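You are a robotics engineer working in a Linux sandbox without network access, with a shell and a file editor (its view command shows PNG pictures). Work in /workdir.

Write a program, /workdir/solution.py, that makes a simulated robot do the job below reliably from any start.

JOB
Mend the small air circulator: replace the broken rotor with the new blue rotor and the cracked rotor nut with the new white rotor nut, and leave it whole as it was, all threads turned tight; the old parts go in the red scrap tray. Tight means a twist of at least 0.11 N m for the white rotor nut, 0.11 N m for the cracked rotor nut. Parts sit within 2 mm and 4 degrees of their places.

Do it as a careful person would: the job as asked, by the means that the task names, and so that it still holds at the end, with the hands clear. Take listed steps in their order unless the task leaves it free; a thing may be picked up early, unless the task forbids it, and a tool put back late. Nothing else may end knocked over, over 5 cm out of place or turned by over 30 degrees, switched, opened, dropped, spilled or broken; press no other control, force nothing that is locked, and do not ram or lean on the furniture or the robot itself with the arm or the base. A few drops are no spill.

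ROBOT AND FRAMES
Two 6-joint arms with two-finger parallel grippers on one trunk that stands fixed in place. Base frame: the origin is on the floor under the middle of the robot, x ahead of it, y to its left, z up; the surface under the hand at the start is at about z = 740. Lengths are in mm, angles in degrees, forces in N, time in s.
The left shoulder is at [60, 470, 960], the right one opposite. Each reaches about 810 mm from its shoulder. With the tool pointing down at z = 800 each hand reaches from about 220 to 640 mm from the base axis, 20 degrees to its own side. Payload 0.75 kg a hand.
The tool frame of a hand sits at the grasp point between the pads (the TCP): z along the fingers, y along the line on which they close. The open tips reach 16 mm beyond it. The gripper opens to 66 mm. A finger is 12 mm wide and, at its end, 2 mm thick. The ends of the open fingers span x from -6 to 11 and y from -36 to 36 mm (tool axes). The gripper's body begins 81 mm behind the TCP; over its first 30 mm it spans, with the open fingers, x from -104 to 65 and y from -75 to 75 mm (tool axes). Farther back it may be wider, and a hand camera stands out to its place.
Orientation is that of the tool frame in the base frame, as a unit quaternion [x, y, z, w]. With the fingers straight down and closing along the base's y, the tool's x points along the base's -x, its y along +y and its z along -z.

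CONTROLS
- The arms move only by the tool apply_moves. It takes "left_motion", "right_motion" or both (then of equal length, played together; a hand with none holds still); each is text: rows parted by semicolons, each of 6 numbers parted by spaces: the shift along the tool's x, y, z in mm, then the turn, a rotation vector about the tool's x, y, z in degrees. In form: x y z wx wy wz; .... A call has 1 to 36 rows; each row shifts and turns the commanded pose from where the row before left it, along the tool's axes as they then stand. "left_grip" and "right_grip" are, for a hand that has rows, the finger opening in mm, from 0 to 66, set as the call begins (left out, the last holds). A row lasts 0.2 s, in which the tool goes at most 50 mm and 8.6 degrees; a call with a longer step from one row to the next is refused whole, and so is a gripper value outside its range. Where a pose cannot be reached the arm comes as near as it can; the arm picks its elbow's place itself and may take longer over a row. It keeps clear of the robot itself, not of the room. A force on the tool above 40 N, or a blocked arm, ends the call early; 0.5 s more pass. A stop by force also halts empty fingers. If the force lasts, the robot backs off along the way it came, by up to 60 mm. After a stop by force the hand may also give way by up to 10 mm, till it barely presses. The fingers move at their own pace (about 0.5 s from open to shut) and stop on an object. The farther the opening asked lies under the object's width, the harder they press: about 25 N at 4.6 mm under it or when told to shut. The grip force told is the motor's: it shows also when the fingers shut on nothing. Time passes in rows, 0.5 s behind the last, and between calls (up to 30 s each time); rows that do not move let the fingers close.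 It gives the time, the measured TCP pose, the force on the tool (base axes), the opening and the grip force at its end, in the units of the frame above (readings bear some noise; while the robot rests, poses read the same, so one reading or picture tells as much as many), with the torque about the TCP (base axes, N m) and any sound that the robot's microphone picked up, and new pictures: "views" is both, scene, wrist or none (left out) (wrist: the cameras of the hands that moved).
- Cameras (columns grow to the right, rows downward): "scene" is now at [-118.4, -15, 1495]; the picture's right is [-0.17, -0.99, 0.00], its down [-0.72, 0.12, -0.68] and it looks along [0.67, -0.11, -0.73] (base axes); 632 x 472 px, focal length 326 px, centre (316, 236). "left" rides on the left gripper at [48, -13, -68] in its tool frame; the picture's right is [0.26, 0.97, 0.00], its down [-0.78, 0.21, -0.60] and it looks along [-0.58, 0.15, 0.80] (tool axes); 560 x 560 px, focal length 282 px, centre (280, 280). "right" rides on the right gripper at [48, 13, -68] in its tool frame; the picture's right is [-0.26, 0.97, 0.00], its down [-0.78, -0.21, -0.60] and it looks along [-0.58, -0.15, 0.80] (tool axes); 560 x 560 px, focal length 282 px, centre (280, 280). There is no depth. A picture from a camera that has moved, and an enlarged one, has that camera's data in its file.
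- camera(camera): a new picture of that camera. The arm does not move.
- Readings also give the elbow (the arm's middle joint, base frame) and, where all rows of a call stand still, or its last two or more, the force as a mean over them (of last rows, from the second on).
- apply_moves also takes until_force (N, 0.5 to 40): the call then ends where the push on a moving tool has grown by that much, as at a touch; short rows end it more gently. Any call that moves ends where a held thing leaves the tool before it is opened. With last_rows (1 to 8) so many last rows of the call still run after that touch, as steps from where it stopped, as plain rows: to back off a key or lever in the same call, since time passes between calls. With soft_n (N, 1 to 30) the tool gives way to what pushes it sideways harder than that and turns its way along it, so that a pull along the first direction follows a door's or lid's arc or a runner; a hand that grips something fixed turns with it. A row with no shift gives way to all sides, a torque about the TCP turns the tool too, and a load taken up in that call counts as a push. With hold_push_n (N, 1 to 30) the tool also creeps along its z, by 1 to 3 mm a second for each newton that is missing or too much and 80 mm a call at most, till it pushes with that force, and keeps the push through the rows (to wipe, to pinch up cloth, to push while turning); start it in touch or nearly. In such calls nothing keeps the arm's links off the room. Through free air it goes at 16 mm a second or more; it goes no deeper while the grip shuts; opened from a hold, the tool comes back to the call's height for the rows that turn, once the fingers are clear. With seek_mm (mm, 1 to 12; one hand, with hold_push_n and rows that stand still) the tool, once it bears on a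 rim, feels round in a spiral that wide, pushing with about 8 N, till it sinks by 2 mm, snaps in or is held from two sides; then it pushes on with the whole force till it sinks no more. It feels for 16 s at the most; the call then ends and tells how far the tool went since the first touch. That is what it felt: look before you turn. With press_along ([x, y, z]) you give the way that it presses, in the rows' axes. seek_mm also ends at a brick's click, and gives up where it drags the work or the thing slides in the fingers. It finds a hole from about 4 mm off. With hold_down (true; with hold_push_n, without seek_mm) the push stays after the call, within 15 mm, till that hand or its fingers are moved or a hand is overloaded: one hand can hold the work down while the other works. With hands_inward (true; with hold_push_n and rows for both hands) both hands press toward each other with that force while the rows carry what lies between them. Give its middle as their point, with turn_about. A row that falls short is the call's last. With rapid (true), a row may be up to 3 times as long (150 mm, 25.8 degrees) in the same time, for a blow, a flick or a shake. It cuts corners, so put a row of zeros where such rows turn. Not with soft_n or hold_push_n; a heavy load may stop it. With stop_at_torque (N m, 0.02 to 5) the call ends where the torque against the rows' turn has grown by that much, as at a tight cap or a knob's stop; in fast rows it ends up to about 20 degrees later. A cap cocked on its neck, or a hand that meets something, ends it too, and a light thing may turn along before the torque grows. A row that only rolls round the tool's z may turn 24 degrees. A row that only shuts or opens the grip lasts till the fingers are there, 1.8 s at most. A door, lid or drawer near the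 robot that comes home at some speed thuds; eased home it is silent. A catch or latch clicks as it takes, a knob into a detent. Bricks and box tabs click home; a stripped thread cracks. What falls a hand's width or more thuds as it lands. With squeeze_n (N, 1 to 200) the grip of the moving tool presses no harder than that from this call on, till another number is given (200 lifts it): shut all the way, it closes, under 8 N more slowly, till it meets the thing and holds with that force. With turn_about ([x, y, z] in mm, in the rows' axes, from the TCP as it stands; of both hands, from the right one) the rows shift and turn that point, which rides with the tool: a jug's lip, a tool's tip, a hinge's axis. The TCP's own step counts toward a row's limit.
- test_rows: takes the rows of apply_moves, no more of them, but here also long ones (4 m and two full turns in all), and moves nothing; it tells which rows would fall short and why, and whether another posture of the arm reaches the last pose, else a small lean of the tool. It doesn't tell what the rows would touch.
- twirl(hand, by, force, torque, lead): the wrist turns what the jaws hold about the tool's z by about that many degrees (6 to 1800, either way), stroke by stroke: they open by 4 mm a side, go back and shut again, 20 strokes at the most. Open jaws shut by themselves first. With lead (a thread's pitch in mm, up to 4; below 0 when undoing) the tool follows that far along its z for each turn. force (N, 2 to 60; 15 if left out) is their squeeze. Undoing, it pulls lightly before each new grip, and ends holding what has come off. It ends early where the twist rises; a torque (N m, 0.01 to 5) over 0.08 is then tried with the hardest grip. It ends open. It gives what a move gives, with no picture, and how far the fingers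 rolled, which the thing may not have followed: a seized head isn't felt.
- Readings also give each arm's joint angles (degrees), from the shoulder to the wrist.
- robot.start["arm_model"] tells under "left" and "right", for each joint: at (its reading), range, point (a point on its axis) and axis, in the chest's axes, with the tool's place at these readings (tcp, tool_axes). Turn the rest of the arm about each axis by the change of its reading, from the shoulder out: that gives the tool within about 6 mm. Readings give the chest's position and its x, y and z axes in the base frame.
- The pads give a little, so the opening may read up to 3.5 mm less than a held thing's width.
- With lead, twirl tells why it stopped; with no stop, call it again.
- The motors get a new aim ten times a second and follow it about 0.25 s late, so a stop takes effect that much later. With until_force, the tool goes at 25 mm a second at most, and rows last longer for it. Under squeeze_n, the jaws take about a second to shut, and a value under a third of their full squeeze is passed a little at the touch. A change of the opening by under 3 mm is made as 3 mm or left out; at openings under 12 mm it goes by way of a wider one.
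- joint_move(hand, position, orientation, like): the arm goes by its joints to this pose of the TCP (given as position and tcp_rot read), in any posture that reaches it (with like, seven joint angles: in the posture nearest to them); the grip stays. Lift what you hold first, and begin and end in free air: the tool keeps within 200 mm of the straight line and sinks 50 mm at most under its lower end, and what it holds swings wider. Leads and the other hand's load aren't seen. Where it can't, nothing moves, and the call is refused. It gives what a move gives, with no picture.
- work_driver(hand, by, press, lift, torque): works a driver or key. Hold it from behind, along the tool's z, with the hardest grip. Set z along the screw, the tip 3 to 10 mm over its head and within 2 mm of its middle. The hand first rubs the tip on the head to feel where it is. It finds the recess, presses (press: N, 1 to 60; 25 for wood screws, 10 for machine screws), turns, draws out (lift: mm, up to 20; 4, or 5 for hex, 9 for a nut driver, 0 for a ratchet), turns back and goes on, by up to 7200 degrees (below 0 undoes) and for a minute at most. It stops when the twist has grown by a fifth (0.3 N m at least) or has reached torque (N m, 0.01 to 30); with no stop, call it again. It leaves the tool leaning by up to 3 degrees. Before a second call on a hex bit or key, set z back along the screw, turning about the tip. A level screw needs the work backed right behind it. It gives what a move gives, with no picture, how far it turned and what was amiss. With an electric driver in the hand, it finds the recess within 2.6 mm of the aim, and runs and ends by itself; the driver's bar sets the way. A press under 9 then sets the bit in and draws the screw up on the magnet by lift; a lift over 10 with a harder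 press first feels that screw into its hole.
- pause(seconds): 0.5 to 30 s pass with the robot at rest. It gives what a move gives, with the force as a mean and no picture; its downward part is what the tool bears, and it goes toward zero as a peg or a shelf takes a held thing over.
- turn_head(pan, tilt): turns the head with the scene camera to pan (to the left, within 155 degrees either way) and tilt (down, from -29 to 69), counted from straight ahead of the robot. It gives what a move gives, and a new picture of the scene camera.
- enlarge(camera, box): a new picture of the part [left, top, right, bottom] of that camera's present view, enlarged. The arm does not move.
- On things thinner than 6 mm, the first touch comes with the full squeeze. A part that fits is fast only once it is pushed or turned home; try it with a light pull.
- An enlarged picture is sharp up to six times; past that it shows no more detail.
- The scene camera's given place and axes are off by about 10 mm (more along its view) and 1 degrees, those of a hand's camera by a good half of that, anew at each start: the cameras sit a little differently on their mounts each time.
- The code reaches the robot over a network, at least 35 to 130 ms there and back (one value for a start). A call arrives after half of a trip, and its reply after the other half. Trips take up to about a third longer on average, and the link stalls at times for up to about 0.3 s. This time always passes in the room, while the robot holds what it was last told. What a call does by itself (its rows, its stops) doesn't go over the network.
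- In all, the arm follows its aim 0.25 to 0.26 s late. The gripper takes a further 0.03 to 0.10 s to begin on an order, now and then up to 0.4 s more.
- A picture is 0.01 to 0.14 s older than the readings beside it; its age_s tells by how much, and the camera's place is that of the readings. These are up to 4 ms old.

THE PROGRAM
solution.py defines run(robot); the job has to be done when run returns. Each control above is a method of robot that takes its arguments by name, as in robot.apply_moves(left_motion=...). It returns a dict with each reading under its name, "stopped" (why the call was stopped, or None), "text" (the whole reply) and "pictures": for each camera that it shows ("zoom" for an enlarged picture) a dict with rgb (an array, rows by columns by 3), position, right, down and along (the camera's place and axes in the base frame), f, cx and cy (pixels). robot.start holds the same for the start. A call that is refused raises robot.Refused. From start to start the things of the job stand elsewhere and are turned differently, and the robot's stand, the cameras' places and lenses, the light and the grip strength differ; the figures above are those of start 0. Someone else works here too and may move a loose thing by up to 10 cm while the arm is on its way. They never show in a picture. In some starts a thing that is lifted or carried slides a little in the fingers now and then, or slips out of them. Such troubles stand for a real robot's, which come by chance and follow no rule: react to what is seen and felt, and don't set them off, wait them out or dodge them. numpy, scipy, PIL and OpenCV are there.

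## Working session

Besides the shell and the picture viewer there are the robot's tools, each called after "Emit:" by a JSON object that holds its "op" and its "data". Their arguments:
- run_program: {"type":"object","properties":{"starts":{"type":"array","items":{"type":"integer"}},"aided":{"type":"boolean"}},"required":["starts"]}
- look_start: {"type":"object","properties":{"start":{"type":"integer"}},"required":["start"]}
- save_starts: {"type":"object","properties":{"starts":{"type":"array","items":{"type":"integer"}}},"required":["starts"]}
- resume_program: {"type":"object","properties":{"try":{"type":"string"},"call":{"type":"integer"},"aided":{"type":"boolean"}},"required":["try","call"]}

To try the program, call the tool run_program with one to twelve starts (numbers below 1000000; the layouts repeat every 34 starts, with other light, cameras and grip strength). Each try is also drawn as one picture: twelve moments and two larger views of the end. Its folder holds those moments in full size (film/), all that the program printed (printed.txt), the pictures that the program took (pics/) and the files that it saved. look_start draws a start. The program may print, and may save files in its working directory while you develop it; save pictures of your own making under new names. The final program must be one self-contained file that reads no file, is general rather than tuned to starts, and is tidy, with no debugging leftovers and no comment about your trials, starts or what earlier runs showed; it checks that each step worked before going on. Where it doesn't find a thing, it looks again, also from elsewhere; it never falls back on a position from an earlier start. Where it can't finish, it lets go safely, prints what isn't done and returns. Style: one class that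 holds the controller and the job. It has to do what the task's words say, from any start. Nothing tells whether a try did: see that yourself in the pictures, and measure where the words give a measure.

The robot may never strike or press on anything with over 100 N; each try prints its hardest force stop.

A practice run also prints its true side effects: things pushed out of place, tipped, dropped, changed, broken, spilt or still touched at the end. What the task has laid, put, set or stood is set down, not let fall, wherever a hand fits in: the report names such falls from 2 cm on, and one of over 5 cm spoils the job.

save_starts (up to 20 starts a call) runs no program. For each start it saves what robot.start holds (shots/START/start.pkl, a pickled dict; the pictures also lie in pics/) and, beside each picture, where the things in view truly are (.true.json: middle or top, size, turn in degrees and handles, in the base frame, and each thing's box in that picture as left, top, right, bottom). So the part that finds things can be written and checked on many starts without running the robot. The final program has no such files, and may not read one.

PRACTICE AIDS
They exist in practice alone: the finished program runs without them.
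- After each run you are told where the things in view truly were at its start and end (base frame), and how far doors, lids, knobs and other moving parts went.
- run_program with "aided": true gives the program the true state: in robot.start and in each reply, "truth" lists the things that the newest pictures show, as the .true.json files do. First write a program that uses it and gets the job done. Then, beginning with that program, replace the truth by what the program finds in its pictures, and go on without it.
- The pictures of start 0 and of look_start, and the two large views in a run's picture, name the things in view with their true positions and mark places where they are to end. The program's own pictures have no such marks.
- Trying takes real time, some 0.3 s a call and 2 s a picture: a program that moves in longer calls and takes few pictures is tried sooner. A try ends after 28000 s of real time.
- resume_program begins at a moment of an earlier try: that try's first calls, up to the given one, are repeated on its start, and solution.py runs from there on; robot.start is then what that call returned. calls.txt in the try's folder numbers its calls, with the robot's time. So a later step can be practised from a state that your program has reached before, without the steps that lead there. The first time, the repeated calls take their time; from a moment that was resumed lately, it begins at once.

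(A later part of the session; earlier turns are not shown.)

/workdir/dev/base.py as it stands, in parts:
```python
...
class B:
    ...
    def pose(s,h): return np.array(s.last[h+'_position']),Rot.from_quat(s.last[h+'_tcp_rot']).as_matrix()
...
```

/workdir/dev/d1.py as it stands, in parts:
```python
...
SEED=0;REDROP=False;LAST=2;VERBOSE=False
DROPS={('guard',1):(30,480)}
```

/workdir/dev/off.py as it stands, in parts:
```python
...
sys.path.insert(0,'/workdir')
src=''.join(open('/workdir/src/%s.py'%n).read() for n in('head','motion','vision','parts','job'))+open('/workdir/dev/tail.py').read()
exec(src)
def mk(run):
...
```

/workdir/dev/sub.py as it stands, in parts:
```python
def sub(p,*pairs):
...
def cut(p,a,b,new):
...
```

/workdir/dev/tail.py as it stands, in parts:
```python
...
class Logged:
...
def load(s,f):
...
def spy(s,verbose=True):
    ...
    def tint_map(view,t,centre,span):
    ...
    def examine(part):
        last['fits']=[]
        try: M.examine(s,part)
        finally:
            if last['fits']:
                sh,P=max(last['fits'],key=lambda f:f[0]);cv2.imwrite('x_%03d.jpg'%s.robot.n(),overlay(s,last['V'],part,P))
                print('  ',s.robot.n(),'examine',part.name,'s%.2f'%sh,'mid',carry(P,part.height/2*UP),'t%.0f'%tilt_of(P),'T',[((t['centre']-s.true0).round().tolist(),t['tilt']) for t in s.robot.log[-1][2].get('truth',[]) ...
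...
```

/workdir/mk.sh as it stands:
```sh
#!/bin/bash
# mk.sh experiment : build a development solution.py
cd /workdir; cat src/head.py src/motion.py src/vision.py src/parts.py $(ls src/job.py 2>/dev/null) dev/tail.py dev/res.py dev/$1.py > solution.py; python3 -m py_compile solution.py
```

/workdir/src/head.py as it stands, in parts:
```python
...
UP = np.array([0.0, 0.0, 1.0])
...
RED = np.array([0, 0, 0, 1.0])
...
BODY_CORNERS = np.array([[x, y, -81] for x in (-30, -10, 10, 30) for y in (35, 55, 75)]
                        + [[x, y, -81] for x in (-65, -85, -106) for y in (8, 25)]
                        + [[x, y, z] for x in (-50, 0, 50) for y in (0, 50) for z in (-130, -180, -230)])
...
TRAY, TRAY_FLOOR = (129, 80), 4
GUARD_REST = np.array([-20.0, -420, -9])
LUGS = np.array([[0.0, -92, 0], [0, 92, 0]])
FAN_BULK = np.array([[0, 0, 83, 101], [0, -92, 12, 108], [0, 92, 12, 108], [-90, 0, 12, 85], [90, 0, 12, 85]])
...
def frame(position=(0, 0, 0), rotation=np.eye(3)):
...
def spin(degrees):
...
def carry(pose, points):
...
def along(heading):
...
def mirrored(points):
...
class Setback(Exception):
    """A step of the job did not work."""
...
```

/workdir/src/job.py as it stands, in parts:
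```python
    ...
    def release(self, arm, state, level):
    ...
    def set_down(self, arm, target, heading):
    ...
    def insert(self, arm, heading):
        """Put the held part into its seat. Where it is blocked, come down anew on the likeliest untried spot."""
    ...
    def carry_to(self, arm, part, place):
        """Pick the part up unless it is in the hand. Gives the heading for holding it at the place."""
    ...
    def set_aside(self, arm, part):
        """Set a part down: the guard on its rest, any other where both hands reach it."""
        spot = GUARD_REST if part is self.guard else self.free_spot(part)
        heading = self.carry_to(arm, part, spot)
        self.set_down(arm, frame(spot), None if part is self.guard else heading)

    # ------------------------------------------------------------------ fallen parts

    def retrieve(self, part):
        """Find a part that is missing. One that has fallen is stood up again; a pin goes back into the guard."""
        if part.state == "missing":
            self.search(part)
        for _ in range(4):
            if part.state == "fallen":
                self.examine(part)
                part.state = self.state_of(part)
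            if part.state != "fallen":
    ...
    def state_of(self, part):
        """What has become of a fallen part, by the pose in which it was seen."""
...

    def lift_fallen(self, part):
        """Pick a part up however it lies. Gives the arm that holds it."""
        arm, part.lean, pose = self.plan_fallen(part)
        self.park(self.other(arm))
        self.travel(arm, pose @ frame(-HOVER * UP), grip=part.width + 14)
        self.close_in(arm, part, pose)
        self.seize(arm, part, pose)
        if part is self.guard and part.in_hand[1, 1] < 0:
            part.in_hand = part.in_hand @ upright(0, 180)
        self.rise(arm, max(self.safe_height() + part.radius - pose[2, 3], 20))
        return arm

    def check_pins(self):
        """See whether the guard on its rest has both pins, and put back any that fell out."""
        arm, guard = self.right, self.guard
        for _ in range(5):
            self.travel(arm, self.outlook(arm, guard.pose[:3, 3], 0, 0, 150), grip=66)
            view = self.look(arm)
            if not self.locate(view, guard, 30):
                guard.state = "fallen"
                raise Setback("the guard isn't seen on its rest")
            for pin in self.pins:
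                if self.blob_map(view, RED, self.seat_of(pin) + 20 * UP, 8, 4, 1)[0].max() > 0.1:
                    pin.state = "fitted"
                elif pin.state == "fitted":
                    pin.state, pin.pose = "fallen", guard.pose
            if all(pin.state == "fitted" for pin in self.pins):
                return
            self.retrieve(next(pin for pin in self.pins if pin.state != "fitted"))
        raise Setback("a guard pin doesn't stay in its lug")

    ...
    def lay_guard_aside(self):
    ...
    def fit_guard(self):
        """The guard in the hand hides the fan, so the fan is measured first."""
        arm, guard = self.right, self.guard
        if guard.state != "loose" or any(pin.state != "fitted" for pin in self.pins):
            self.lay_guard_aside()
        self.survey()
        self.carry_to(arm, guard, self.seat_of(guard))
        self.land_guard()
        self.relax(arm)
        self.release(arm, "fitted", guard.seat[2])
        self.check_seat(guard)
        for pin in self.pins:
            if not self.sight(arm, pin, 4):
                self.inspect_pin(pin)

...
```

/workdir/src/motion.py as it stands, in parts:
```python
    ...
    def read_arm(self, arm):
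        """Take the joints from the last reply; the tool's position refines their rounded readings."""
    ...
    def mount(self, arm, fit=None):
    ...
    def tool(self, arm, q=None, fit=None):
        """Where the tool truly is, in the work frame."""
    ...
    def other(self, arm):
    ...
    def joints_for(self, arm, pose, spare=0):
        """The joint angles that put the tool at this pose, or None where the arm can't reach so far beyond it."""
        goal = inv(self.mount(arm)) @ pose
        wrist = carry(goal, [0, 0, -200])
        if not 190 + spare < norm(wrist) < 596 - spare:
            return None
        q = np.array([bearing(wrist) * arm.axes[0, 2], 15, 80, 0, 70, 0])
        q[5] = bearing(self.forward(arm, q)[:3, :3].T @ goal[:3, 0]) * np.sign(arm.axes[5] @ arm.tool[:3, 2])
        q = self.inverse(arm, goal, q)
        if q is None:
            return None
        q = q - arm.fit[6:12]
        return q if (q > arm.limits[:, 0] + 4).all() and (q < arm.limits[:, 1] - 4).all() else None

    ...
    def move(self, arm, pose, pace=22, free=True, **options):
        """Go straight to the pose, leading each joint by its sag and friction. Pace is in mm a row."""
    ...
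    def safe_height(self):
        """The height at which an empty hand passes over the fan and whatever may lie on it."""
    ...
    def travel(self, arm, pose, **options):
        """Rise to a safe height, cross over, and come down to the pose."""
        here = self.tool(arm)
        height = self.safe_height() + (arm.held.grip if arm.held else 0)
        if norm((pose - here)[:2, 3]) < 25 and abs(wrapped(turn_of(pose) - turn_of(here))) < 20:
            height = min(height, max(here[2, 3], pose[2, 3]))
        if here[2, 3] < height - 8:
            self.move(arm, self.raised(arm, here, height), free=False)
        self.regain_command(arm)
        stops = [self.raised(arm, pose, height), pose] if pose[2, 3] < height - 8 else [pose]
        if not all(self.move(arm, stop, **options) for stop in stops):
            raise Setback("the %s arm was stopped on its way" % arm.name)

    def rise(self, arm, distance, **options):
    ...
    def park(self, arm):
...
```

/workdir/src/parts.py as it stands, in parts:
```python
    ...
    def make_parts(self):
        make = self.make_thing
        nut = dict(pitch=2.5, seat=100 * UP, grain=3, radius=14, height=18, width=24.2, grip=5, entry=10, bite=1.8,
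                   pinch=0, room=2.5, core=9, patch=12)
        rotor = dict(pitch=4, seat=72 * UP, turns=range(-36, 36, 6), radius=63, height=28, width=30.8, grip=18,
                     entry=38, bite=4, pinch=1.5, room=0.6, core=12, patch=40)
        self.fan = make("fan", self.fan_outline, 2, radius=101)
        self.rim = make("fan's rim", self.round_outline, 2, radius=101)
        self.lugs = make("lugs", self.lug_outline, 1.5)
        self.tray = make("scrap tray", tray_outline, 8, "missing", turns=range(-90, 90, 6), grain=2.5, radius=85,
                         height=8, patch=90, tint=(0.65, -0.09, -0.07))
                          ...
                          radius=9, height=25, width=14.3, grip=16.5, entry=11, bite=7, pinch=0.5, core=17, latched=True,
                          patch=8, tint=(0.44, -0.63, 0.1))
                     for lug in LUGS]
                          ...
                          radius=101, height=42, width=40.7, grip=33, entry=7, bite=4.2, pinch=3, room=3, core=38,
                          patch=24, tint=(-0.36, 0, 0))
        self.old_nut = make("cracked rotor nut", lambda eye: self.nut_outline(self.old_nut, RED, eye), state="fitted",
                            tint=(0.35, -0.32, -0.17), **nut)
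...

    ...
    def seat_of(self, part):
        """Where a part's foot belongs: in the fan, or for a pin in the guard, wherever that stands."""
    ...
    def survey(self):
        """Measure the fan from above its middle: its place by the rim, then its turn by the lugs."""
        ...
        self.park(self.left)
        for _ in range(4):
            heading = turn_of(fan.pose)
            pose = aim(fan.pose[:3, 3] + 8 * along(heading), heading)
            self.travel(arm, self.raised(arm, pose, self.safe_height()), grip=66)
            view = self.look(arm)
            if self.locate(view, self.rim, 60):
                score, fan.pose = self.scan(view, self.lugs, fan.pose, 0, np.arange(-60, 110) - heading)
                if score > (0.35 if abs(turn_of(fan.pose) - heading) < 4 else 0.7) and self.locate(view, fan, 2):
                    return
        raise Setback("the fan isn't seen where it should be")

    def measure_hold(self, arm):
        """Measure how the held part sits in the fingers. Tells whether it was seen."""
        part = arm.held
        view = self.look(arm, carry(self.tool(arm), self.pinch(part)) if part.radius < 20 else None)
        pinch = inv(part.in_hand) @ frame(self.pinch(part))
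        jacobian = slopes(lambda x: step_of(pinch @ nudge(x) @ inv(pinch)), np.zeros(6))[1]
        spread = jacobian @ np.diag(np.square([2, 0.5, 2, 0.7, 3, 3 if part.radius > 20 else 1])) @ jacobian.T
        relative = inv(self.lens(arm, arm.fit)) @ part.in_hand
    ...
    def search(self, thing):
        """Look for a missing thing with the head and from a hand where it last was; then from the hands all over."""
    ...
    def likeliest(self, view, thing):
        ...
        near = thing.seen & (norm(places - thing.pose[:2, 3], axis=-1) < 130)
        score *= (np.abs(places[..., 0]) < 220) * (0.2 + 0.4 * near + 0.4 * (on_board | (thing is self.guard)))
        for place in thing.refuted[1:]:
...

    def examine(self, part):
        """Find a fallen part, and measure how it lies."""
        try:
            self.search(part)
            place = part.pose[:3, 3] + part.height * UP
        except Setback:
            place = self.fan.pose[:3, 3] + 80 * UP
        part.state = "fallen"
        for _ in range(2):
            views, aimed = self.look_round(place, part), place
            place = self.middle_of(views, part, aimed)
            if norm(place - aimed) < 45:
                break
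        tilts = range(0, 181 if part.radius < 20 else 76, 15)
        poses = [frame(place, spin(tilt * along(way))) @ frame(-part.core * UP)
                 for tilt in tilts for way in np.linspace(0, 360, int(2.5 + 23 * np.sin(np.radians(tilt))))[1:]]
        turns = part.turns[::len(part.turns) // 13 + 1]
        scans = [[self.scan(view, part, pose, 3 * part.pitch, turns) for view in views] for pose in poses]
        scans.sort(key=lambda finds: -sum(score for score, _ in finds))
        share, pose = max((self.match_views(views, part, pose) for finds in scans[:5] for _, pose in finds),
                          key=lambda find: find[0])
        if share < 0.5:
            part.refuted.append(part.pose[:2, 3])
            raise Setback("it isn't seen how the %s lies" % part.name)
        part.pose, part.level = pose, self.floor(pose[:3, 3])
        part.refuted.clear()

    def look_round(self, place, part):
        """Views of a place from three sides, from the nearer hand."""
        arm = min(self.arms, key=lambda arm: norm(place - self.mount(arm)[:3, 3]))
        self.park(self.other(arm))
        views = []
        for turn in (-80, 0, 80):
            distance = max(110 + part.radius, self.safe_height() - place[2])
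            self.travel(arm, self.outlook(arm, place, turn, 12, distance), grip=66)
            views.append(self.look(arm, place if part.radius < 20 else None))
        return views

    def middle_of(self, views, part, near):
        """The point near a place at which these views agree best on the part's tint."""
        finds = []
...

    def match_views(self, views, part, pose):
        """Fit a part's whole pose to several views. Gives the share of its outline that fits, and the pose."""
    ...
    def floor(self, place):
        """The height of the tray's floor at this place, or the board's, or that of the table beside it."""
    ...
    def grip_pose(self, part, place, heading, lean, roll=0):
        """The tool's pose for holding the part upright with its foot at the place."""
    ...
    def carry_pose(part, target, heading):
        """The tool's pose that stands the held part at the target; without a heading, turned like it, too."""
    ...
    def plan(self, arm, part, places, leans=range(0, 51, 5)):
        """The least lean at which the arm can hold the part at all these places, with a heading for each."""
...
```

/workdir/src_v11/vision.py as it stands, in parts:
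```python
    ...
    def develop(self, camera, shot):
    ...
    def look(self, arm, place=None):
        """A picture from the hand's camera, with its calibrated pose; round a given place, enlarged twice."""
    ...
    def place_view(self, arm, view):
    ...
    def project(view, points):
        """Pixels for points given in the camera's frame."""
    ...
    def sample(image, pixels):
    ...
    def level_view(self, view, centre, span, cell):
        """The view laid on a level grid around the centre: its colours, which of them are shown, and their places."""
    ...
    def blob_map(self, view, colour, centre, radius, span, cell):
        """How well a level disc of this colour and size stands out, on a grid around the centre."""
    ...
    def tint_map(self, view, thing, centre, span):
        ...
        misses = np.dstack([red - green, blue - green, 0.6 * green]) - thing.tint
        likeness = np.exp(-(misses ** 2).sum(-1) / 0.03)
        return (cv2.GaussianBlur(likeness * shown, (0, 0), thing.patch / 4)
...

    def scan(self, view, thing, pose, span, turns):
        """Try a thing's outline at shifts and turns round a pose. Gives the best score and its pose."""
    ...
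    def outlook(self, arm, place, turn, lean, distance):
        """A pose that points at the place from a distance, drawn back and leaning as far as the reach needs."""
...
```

```bash
cd /workdir && cat >> dev/off.py <<'E'
import json
from PIL import Image
def cview(s,L,run,n):
    """the view of call n, from pics/"""
    f=glob.glob('/workdir/runs/%s/pics/%03d_*.png'%(run,n))[0];kind=f.split('_')[-1][:-4]
    cam=L[n][1]['camera'];shot=dict(L[n][2]['pictures'][kind],rgb=np.array(Image.open(f).convert('RGB')))
    s.now=[l[2] for l in L[:n+1] if 'left_position' in l[2]][-1]
    for a in s.arms: s.read_arm(a)
    v=s.develop(cam,shot)
    if cam=='scene': v.pose=v.pose@s.head_error;return v
    return s.place_view(getattr(s,cam),v)
def xviews(f):
    d=pickle.load(open(f,'rb'));V=[]
    for e in d['views']:
        v=SimpleNamespace(**e['view']);v.image=cv2.imdecode(e['png'],1)[...,::-1].astype(np.float32)/e['grey'];v.hidden=cv2.imdecode(e['hid'],0);V.append(v)
    return d,V
E
ls runs/087_start4/pics | grep png | tr '\n' ' '; grep -n "camera\|enlarge" runs/087_start4/calls.txt | cut -d' ' -f1,4 | cut -d: -f2 | tr '\n' ' '
```

```text
000_left.png 000_right.png 000_scene.png 006_scene.png 007_zoom.png 010_right.png 015_right.png 020_right.png 024_zoom.png 029_zoom.png 033_zoom.png 038_zoom.png 044_zoom.png 052_zoom.png 061_left.png 064_left.png 068_left.png 071_zoom.png 075_zoom.png 076_zoom.png 077_zoom.png 082_zoom.png 103_zoom.png 125_right.png 128_right.png 151_zoom.png 154_right.png 157_zoom.png 161_right.png 164_right.png 168_right.png 184_right.png 191_right.png 195_zoom.png 198_right.png 202_right.png 205_right.png 210_right.png 214_right.png 217_zoom.png 221_zoom.png 224_zoom.png 227_zoom.png 231_zoom.png 234_right.png 239_right.png 243_right.png 246_right.png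 249_right.png 252_right.png 258_left.png 261_zoom.png 264_zoom.png 268_zoom.png 271_zoom.png 274_zoom.png 278_right.png 282_right.png 286_right.png 289_right.png 292_right.png 296_right.png 301_left.png 304_zoom.png 308_zoom.png 311_zoom.png 314_zoom.png 317_zoom.png 321_right.png 325_right.png 329_right.png 332_right.png 335_right.png 339_right.png 344_left.png 347_zoom.png 350_zoom.png 354_zoom.png 357_zoom.png 360_zoom.png 363_right.png 368_right.png 372_right.png 375_right.png 378_right.png 381_right.png 386_left.png 390_zoom.png 393_zoom.png 396_zoom.png 399_zoom.png 402_zoom.png 406_right.png 410_right.png 414_right.png 417_right.png 420_right.png 423_right.png 429_left.png 432_zoom.png 435_zoom.png 438_zoom.png 441_zoom.png 445_zoom.png 448_right.png 452_right.png 456_right.png 459_right.png 462_right.png 465_right.png 471_left.png 474_zoom.png 477_zoom.png 480_zoom.png 483_zoom.png 6 enlarge 9 camera 12 camera 16 camera 19 enlarge 23 enlarge 26 enlarge 30 enlarge 35 enlarge 41 enlarge 47 camera 50 camera 53 camera 56 enlarge 59 enlarge 60 enlarge 61 enlarge 65 enlarge 83 enlarge 102 camera 105 camera 125 enlarge 128 camera 131 enlarge 134 camera 137 camera 140 camera 154 camera 161 camera 164 enlarge 167 camera 170 camera 173 camera 177 camera 181 camera 184 enlarge 187 enlarge 190 enlarge 193 enlarge 196 enlarge 199 camera 203 camera 207 camera 210 camera 213 camera 216 camera 221 camera 224 enlarge 227 enlarge 230 enlarge 233 enlarge 236 enlarge 239 camera 243 camera 247 camera 250 camera 253 camera 256 camera 261 camera 264 enlarge 267 enlarge 270 enlarge 273 enlarge 276 enlarge 279 camera 283 camera 287 camera 290 camera 293 camera 296 camera 301 camera 304 enlarge 307 enlarge 310 enlarge 313 enlarge 316 enlarge 319 camera 323 camera 327 camera 330 camera 333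 camera 336 camera 341 camera 344 enlarge 347 enlarge 350 enlarge 353 enlarge 356 enlarge 359 camera 363 camera 367 camera 370 camera 373 camera 376 camera 381 camera 384 enlarge 387 enlarge 390 enlarge 393 enlarge 396 enlarge 399 camera 403 camera 407 camera 410 camera 413 camera 416 camera 421 camera 424 enlarge 427 enlarge 430 enlarge 433 enlarge 
```

```bash
cd /workdir && python3 - <<'E'
p='dev/off.py';t=open(p).read()
t=t.replace("f=glob.glob('/workdir/runs/%s/pics/%03d_*.png'%(run,n))[0];","f=sorted(glob.glob('/workdir/runs/%s/pics/*.png'%run))[3:][sum(bool(l[2].get('pictures')) for l in L[1:n])];")
open(p,'w').write(t)
E
cat > dev/t_pin.py <<'E'
exec(open('/workdir/dev/off.py').read())
ims=[]
for run,ns,pins in [('087_start4',[181,184,210],[(-105,-463,-2),(-60,-540,-2)]),('087_start0',[175,178],[(145,-567,-2),(-3,-488,4)]),('087_start20',[189],[(5,-385,-2)])]:
    s,L=mk(run);load(s,run+'/s0_r2_01')
    for n in ns:
        while not L[n][2].get('pictures'): n+=1
        v=cview(s,L,run,n)
        for p in pins:
            sc,pl=s.tint_map(v,s.pins[0],np.r_[p[:2],0.],24)
            u=s.project(v,carry(inv(v.pose),[p]))
            c=np.log(s.sample(v.image,u[None])[0,0,:3]+.08)
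            print(run,n,v.camera,p,'%.2f'%sc.max(),(np.r_[c[0]-c[1],c[2]-c[1],.6*c[1]]*100).round(),u, '%.2f'%s.blob_map(v,RED,np.array(p,float),8,12,2)[0].max())
        ims.append(cv2.resize(np.clip(v.image*s.greys[v.camera],0,255)[...,::-1].astype(np.uint8),(500,500),interpolation=cv2.INTER_AREA))
cv2.imwrite('/workdir/pics/m.png',np.vstack([np.hstack(ims[:3]),np.hstack(ims[3:6])]))
E
python3 dev/t_pin.py
```

```text
087_start4 181 right (-105, -463, -2) 0.09 [ 52. -81.  -4.] [[113.5  95.7]] 0.25
087_start4 181 right (-60, -540, -2) 0.11 [ 52. -78.  -6.] [[ 96.3 183.7]] 0.25
087_start4 184 scene (-105, -463, -2) 0.15 [ 49. -66. -11.] [[534.2 236.3]] 0.21
087_start4 184 scene (-60, -540, -2) 0.04 [ 42. -45. -14.] [[551.3 221.3]] 0.19
087_start4 210 right (-105, -463, -2) 0.11 [ 52. -88.   1.] [[110.4  48.7]] 0.26
087_start4 210 right (-60, -540, -2) 0.15 [ 51. -78.  -0.] [[ 96.9 152.4]] 0.25
087_start0 175 right (145, -567, -2) 0.07 [ 52. -65. -23.] [[222.2 324.3]] 0.22
087_start0 175 right (-3, -488, 4) 0.00 [ 55. -77. -33.] [[190.9 220.3]] 0.22
087_start0 178 scene (145, -567, -2) 0.00 [  5.  -2. -54.] [[603.5 172.1]] 0.02
087_start0 178 scene (-3, -488, 4) 0.00 [ 42. -47. -31.] [[606.9 218.9]] 0.19
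087_start20 189 right (5, -385, -2) 0.10 [ 17. -17.  24.] [[277.1 156. ]] 0.18
```

View /workdir/pics/m.png

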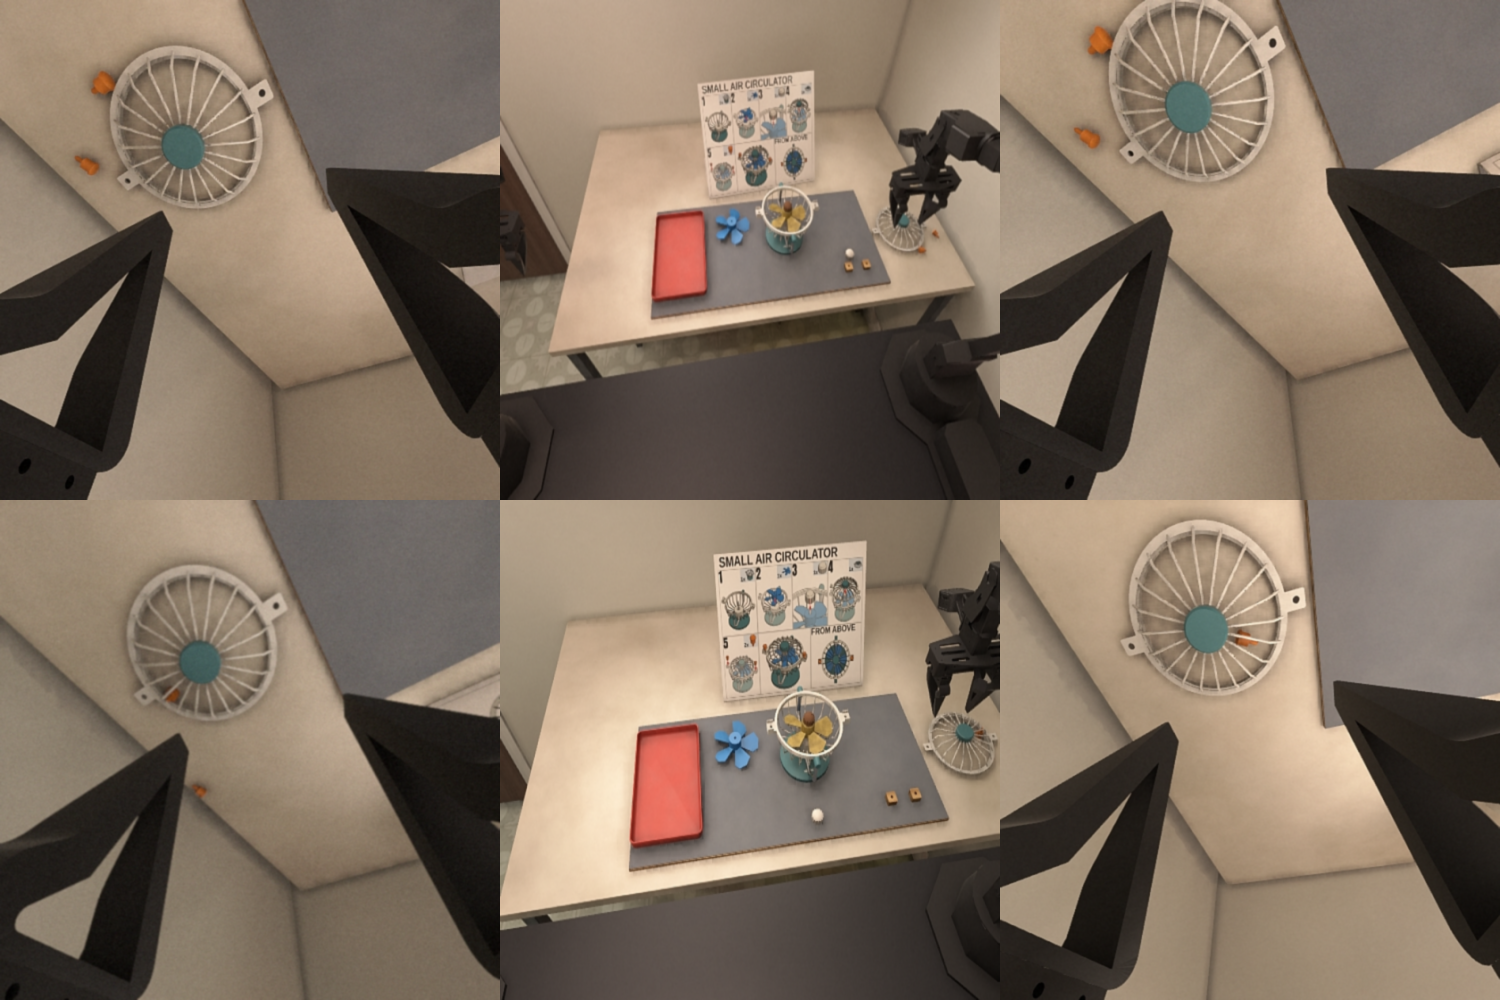

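```bash
cd /workdir && cat > dev/t_wall.py <<'E'
exec(open('/workdir/dev/off.py').read())
ims=[]
for run,n in [('087_start4',181),('087_start0',175),('087_start20',189),('087_start2',158),('087_start3',344)]:
    s,L=mk(run);load(s,run+'/s0_r1_01')
    while not L[n][2].get('pictures'): n+=1
    v=cview(s,L,run,n)
    c,sh,pl=s.level_view(v,np.array([0,-450,-9.]),300,2)
    im=np.clip(c[...,:3]*s.greys[v.camera],0,255)[...,::-1].astype(np.uint8).copy()
    for y in (-550,-575,-600): cv2.line(im,(0,(y+750)//2),(60,(y+750)//2),(0,0,255));cv2.line(im,(150,(y+750)//2),(170,(y+750)//2),(0,0,255))
    ims.append(im);print(run,s.origin)
cv2.imwrite('/workdir/pics/m.png',np.hstack(ims))
E
python3 dev/t_wall.py; python3 - <<'E'
import glob,json,collections
C=collections.defaultdict(list)
for d in glob.glob('/workdir/shots/*'):
    for f in glob.glob(d+'/pics/*scene*.true.json'):
        T=json.load(open(f));T=T if isinstance(T,list) else T.get('things',T)
        for t in T:
            if t['name']=='small fan body': C[tuple(round(v) for v in (t.get('centre') or t.get('middle'))[:2])].append(int(d.split('/')[-1]))
for k in sorted(C): print(k,sorted(C[k]))
E
```

```text
087_start4 [ 519. -220.  749.]
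087_start0 [ 453. -232.  749.]
087_start20 [462. -76. 749.]
087_start2 [ 444. -178.  749.]
087_start3 [ 420. -160.  749.]
(420, -235) [14]
(420, -185) [3, 9, 21, 23]
(420, -135) [11]
(420, -85) [1, 6, 13, 15, 19, 25, 29]
(470, -235) [0]
(470, -185) [2, 24]
(470, -135) [5, 8, 10, 16, 18, 27, 32]
(470, -85) [20, 28]
(470, -35) [7, 26, 33]
(520, -235) [4, 12]
(520, -185) [17, 22]
(520, -135) [31]
(570, -185) [30]
```

View /workdir/pics/m.png

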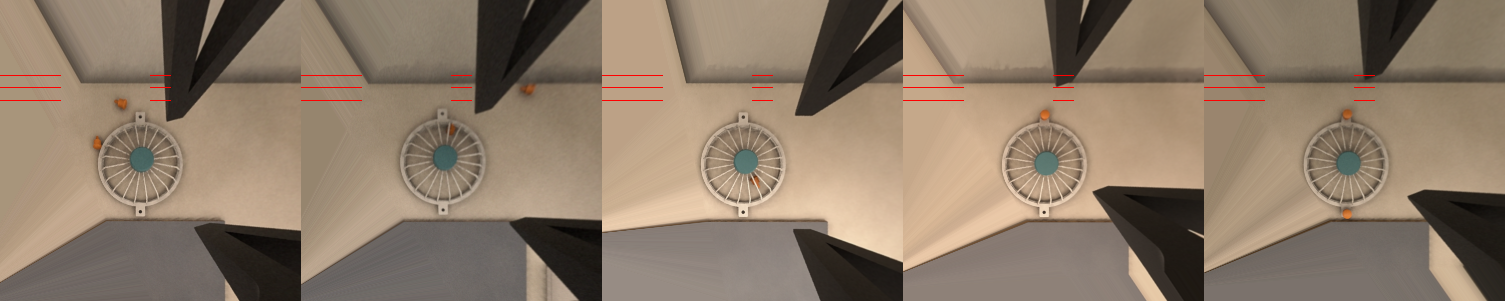

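```bash
cd /workdir && cat > dev/t_mid.py <<'E'
exec(open('/workdir/dev/off.py').read())
run,n=sys.argv[1:3]
s,L=mk(run);load(s,run+'/s0_r1_%s'%(sys.argv[3] if len(sys.argv)>3 else '01'));d,V=xviews('/workdir/runs/%s/x_%s.pkl'%(run,n));part=s.parts[d['part']]
print(d['place'],[t['centre']-d['true0'] for t in d['truth']])
for h in range(-40,60,8):
    maps=[s.tint_map(v,part,np.r_[d['place'][:2],h],90+part.patch) for v in V];sc=np.mean([m[0] for m in maps],0);k=sc.argmax()
    print(maps[0][1].reshape(-1,3)[k],'%.3f'%sc.max(),['%.2f'%m[0].ravel()[k] for m in maps])
E
python3 dev/t_mid.py 087_start3 148; python3 mont.py 1 0.9 runs/087_start3/x_148.jpg
```

```text
[ -11. -226.   42.] [array([  -9., -227.,   21.])]
[  -5.  -236.   -10.6] 0.214 ['0.39', '0.16', '0.09']
[  -5.  -236.    -2.6] 0.223 ['0.41', '0.16', '0.10']
[  -7.  -236.     5.4] 0.230 ['0.42', '0.16', '0.11']
[  -7.  -236.    13.4] 0.233 ['0.43', '0.16', '0.11']
[  -9.  -234.    21.4] 0.231 ['0.42', '0.15', '0.11']
[ -11.  -234.    29.4] 0.223 ['0.41', '0.15', '0.11']
[ -11.  -232.    37.4] 0.213 ['0.40', '0.14', '0.09']
[ -13.  -230.    45.4] 0.200 ['0.38', '0.14', '0.08']
[ -13.  -226.    53.4] 0.186 ['0.38', '0.12', '0.06']
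[ -13.  -224.    61.4] 0.169 ['0.37', '0.10', '0.04']
[ -15.  -220.    69.4] 0.152 ['0.36', '0.08', '0.02']
[ -15.  -216.    77.4] 0.135 ['0.35', '0.05', '-0.00']
[  -3.  -112.    85.4] 0.136 ['-0.02', '0.00', '0.42']
```

View /workdir/pics/m.png

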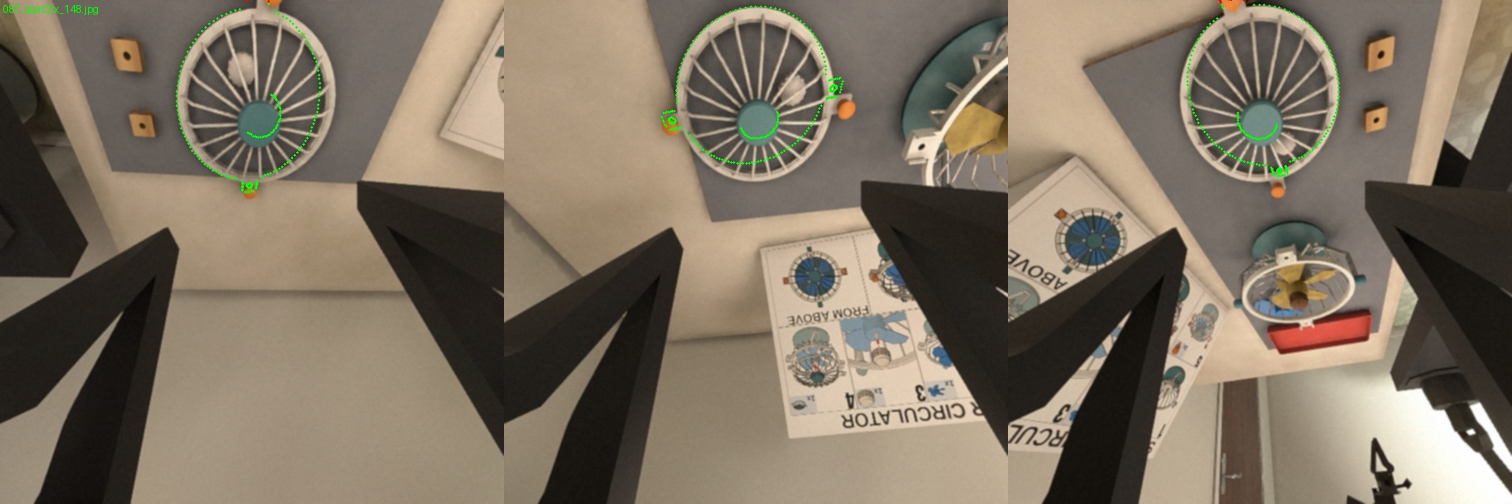

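```bash
cd /workdir && cat > dev/t_tint.py <<'E'
exec(open('/workdir/dev/off.py').read())
for run in sorted(glob.glob('/workdir/runs/%s_*'%sys.argv[1])):
    run=run.split('/')[-1];s,L=mk(run);seen=set()
    for f in sorted(glob.glob('/workdir/runs/%s/x_*.pkl'%run)):
        d,V=xviews(f);part=s.parts[d['part']]
        for t in d['truth']:
            p=t['centre']-d['true0']+(part is s.guard)*20*UP
            if norm(p-d['place'])>60 or tuple((p/5).round()) in seen: continue
            seen.add(tuple((p/5).round()));o=[]
            for v in V:
                u=s.project(v,carry(inv(v.pose),[p]));c=np.log(s.sample(cv2.blur(v.image,(5,5)),u[None])[0,0,:3]+.08);o.append((np.r_[c[0]-c[1],c[2]-c[1],.6*c[1]]*100).round().astype(int))
            print(run,f[-7:-4],part.name,p.round(),*o)
E
python3 dev/t_tint.py 087
```

```text
087_start0 138 guard [ -15. -345.   38.] [-37   1   7] [-34   1   5] [-25   1   6]
087_start0 167 guard [ -19. -423.   34.] [-36   1   5] [-33   0  10] [-23   1  17]
087_start2 141 guard [ -14. -260.   41.] [-36   1   5] [-29   1  18] [-27   1   9]
087_start2 170 guard [ -20. -420.   32.] [-35   1   3] [-32   1   4] [-27   0   6]
087_start2 190 guard pin [   0. -121.    7.] [ 39 -55  12] [ 40 -63  13] [ 37 -51  13]
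087_start20 150 guard [ -16. -360.   37.] [-37   1   7] [-33   1  17] [-25   0  18]
087_start20 181 guard [ -20. -420.   32.] [-36   1   5] [-32   1  13] [-25   0  14]
087_start3 148 guard [  -9. -227.   41.] [-38   1  12] [-29   0  23] [-26   1  26]
087_start3 356 guard [ -18. -420.   32.] [-38   0   5] [-35   1  12] [-26   0  15]
087_start4 140 guard [ -11. -346.   38.] [-37   0   3] [-38   1   5] [-29   1  14]
087_start4 173 guard [ -21. -419.   32.] [-36   1   6] [-36   1   9] [-28   1  10]
```

```bash
cd /workdir && cp -r src src_v12 && cat dev/sub.py && python3 - <<'E'
exec(open('/workdir/dev/sub.py').read())
sub('head','''GUARD_REST = np.array([-20.0, -420, -9])
''','''GUARD_REST, GUARD_GATE = np.array([-20.0, -420, -9]), np.array([-10.0, -230, 30])
WALL = -590
''')
sub('motion','''        if not 190 + spare < norm(wrist) < 596 - spare:
''','''        if not 190 + spare < norm(wrist) < 596 - spare or carry(pose, mirrored(BODY_CORNERS))[:, 1].min() < WALL:
''','''        height = self.safe_height() + (arm.held.grip if arm.held else 0)
''','''        height, part = self.safe_height(), arm.held
        if part:
            height += part.grip + part.radius * norm((here @ part.in_hand)[:2, 2])
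''')
sub('vision','''np.exp(-(misses ** 2).sum(-1) / 0.03)''','''np.exp(-(misses ** 2).sum(-1) / max(0.03, 0.1 * norm(thing.tint[:2]) ** 2))''')
sub('parts','tint=(0.44, -0.63, 0.1)','tint=(0.46, -0.68, 0)','tint=(-0.36, 0, 0)','tint=(-0.32, 0, 0.08)',
'(on_board | (thing is self.guard))','(on_board | (thing in (self.guard, *self.pins)))')
cut('parts','    def examine(self, part):','    def middle_of(','''    def examine(self, part):
        """Look for a fallen part, in the fan unless it is seen elsewhere. Tells whether it was seen how it lies."""
        place = self.fan.pose[:3, 3] + 80 * UP
        if part.refuted or norm((part.pose[:3, 3] - place)[:2]) > 100:
            with suppress(Setback):
                self.search(part)
                place = part.pose[:3, 3] + part.height * UP
        part.state = "fallen"
        for _ in range(2):
            views, aimed = self.look_round(place, part), place
            place = self.middle_of(views, part, aimed)
            if norm(place - aimed) < 45:
                break
        for lift in (0, 1, -1):
            share, pose = self.lie_of(views, part, place + 5 * lift * part.pitch * UP)
            if share > 0.55:
                part.pose, part.level, part.refuted = pose, self.floor(pose[:3, 3]), []
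                return True
        part.refuted.append(part.pose[:2, 3])
        return False

    def look_round(self, place, part):
        """Views of a place from three sides, from the nearer hand."""
        arm = min(self.arms, key=lambda arm: norm(place - self.mount(arm)[:3, 3]))
        self.park(self.other(arm))
        middle, views = np.r_[place[0], max(place[1], WALL + 200), place[2]], []
        for turn in (-95, 0, 95):
            distance = max(110 + part.radius, self.safe_height() - place[2])
            self.travel(arm, self.outlook(arm, middle, turn, 16, distance), grip=66)
            views.append(self.look(arm, place if part.radius < 20 else None))
        return views

    def lie_of(self, views, part, place):
        """Try a part at all tilts round this place. Gives the best share of its outline that fits, and that pose."""
        tilts = range(0, 181 if part.radius < 20 else 76, 15)
        poses = [frame(place, spin(tilt * along(way))) @ frame(-part.core * UP)
                 for tilt in tilts for way in np.linspace(0, 360, int(2.5 + 23 * np.sin(np.radians(tilt))))[1:]]
        turns = part.turns[::len(part.turns) // 13 + 1]
        scans = [[self.scan(view, part, pose, 3 * part.pitch, turns) for view in views] for pose in poses]
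        scans.sort(key=lambda finds: -sum(score for score, _ in finds))
        return max((self.match_views(views, part, pose) for finds in scans[:5] for _, pose in finds),
                   key=lambda find: find[0])

''')
sub('job','''        heading = self.carry_to(arm, part, spot)
        self.set_down(arm, frame(spot), None if part is self.guard else heading)
''','''        heading = self.carry_to(arm, part, spot)
        if part is self.guard:
            if self.tool(arm)[1, 3] > GUARD_GATE[1]:
                self.travel(arm, self.carry_pose(part, frame(self.fan.pose[:3, 3] + GUARD_GATE), None))
            self.skim(spot)
        self.set_down(arm, frame(spot), None if part is self.guard else heading)

    def skim(self, place):
        """Beside the fan, carry the guard low: a long fall would throw its loose pins out."""
        arm, guard = self.right, self.guard
        self.rise(arm, GUARD_GATE[2] - carry(self.tool(arm), guard.in_hand[:3, 3])[2])
        self.move(arm, self.carry_pose(guard, frame(np.r_[place[:2], GUARD_GATE[2]]), None))
''','''        for _ in range(4):
            if part.state == "fallen":
                self.examine(part)
                part.state = self.state_of(part)
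            if part.state != "fallen":
                return
            arm = self.lift_fallen(part)
            if part in self.pins and arm is self.right and self.plan(arm, part, [self.seat_of(part)], [part.lean]):
                self.insert(arm, self.carry_to(arm, part, self.seat_of(part)))
                self.release(arm, "fitted", part.level)
                return
            if part.radius < 20:
                part.lean = np.clip(part.lean, -30, 45)
                part.in_hand = inv(self.grip_pose(part, 0, 0, part.lean))
            self.set_aside(arm, part)
            part.state = "fallen"
        raise Setback("the %s doesn't stand up" % part.name)
''','''        for _ in range(5):
            if part.state == "fallen" and self.examine(part):
                part.state = self.state_of(part)
                if part.state == "fallen":
                    self.stand_up(part)
        if part.state == "fallen":
            raise Setback("the fallen %s %s" % (part.name, "isn't found" if part.refuted else "doesn't stand up"))
''','''    def lift_fallen(self, part):
        """Pick a part up however it lies. Gives the arm that holds it."""
''','''    def stand_up(self, part):
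        """Pick a part up however it lies, and set it down as nearly upright as the hand can."""
''','''        self.rise(arm, max(self.safe_height() + part.radius - pose[2, 3], 20))
        return arm
''','''        self.rise(arm, 30)
        if part in self.pins and arm is self.right and self.plan(arm, part, [self.seat_of(part)], [part.lean]):
            self.insert(arm, self.carry_to(arm, part, self.seat_of(part)))
            self.release(arm, "fitted", part.level)
            return
        if part.radius < 20:
            part.lean = np.clip(part.lean, -30, 45)
            part.in_hand = inv(self.grip_pose(part, 0, 0, part.lean))
        self.set_aside(arm, part)
        part.state = "fallen" if part.radius < 20 else part.state
''','''        if guard.state != "loose" or any(pin.state != "fitted" for pin in self.pins):
            self.lay_guard_aside()
        self.survey()
        self.carry_to(arm, guard, self.seat_of(guard))
''','''        self.lay_guard_aside()
        self.survey()
        self.carry_to(arm, guard, self.seat_of(guard))
        self.skim(self.fan.pose[:3, 3] + GUARD_GATE)
''')
E
grep -n "def middle_of" -B3 src/parts.py | head; ./mk.sh d1
```

```text
def sub(p,*pairs):
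    p='/workdir/src/%s.py'%p if '/' not in p else p
    t=open(p).read()
    for a,b in zip(pairs[::2],pairs[1::2]):
        assert t.count(a)==1,(p,t.count(a),a)
        t=t.replace(a,b)
    open(p,'w').write(t)
def cut(p,a,b,new):
    p='/workdir/src/%s.py'%p if '/' not in p else p
    t=open(p).read();i=t.index(a);j=t.index(b,i);open(p,'w').write(t[:i]+new+t[j:])
244-        return max((self.match_views(views, part, pose) for finds in scans[:5] for _, pose in finds),
245-                   key=lambda find: find[0])
246-
247:    def middle_of(self, views, part, near):
```

```bash
cd /workdir && python3 - <<'E'
exec(open('/workdir/dev/sub.py').read())
sub('/workdir/dev/tail.py',"        try: M.examine(s,part)\n","        try: return M.examine(s,part)\n")
sub('/workdir/dev/d1.py',"(30,480)","(20,580)")
E
./mk.sh d1
```

```text
(no output)
```

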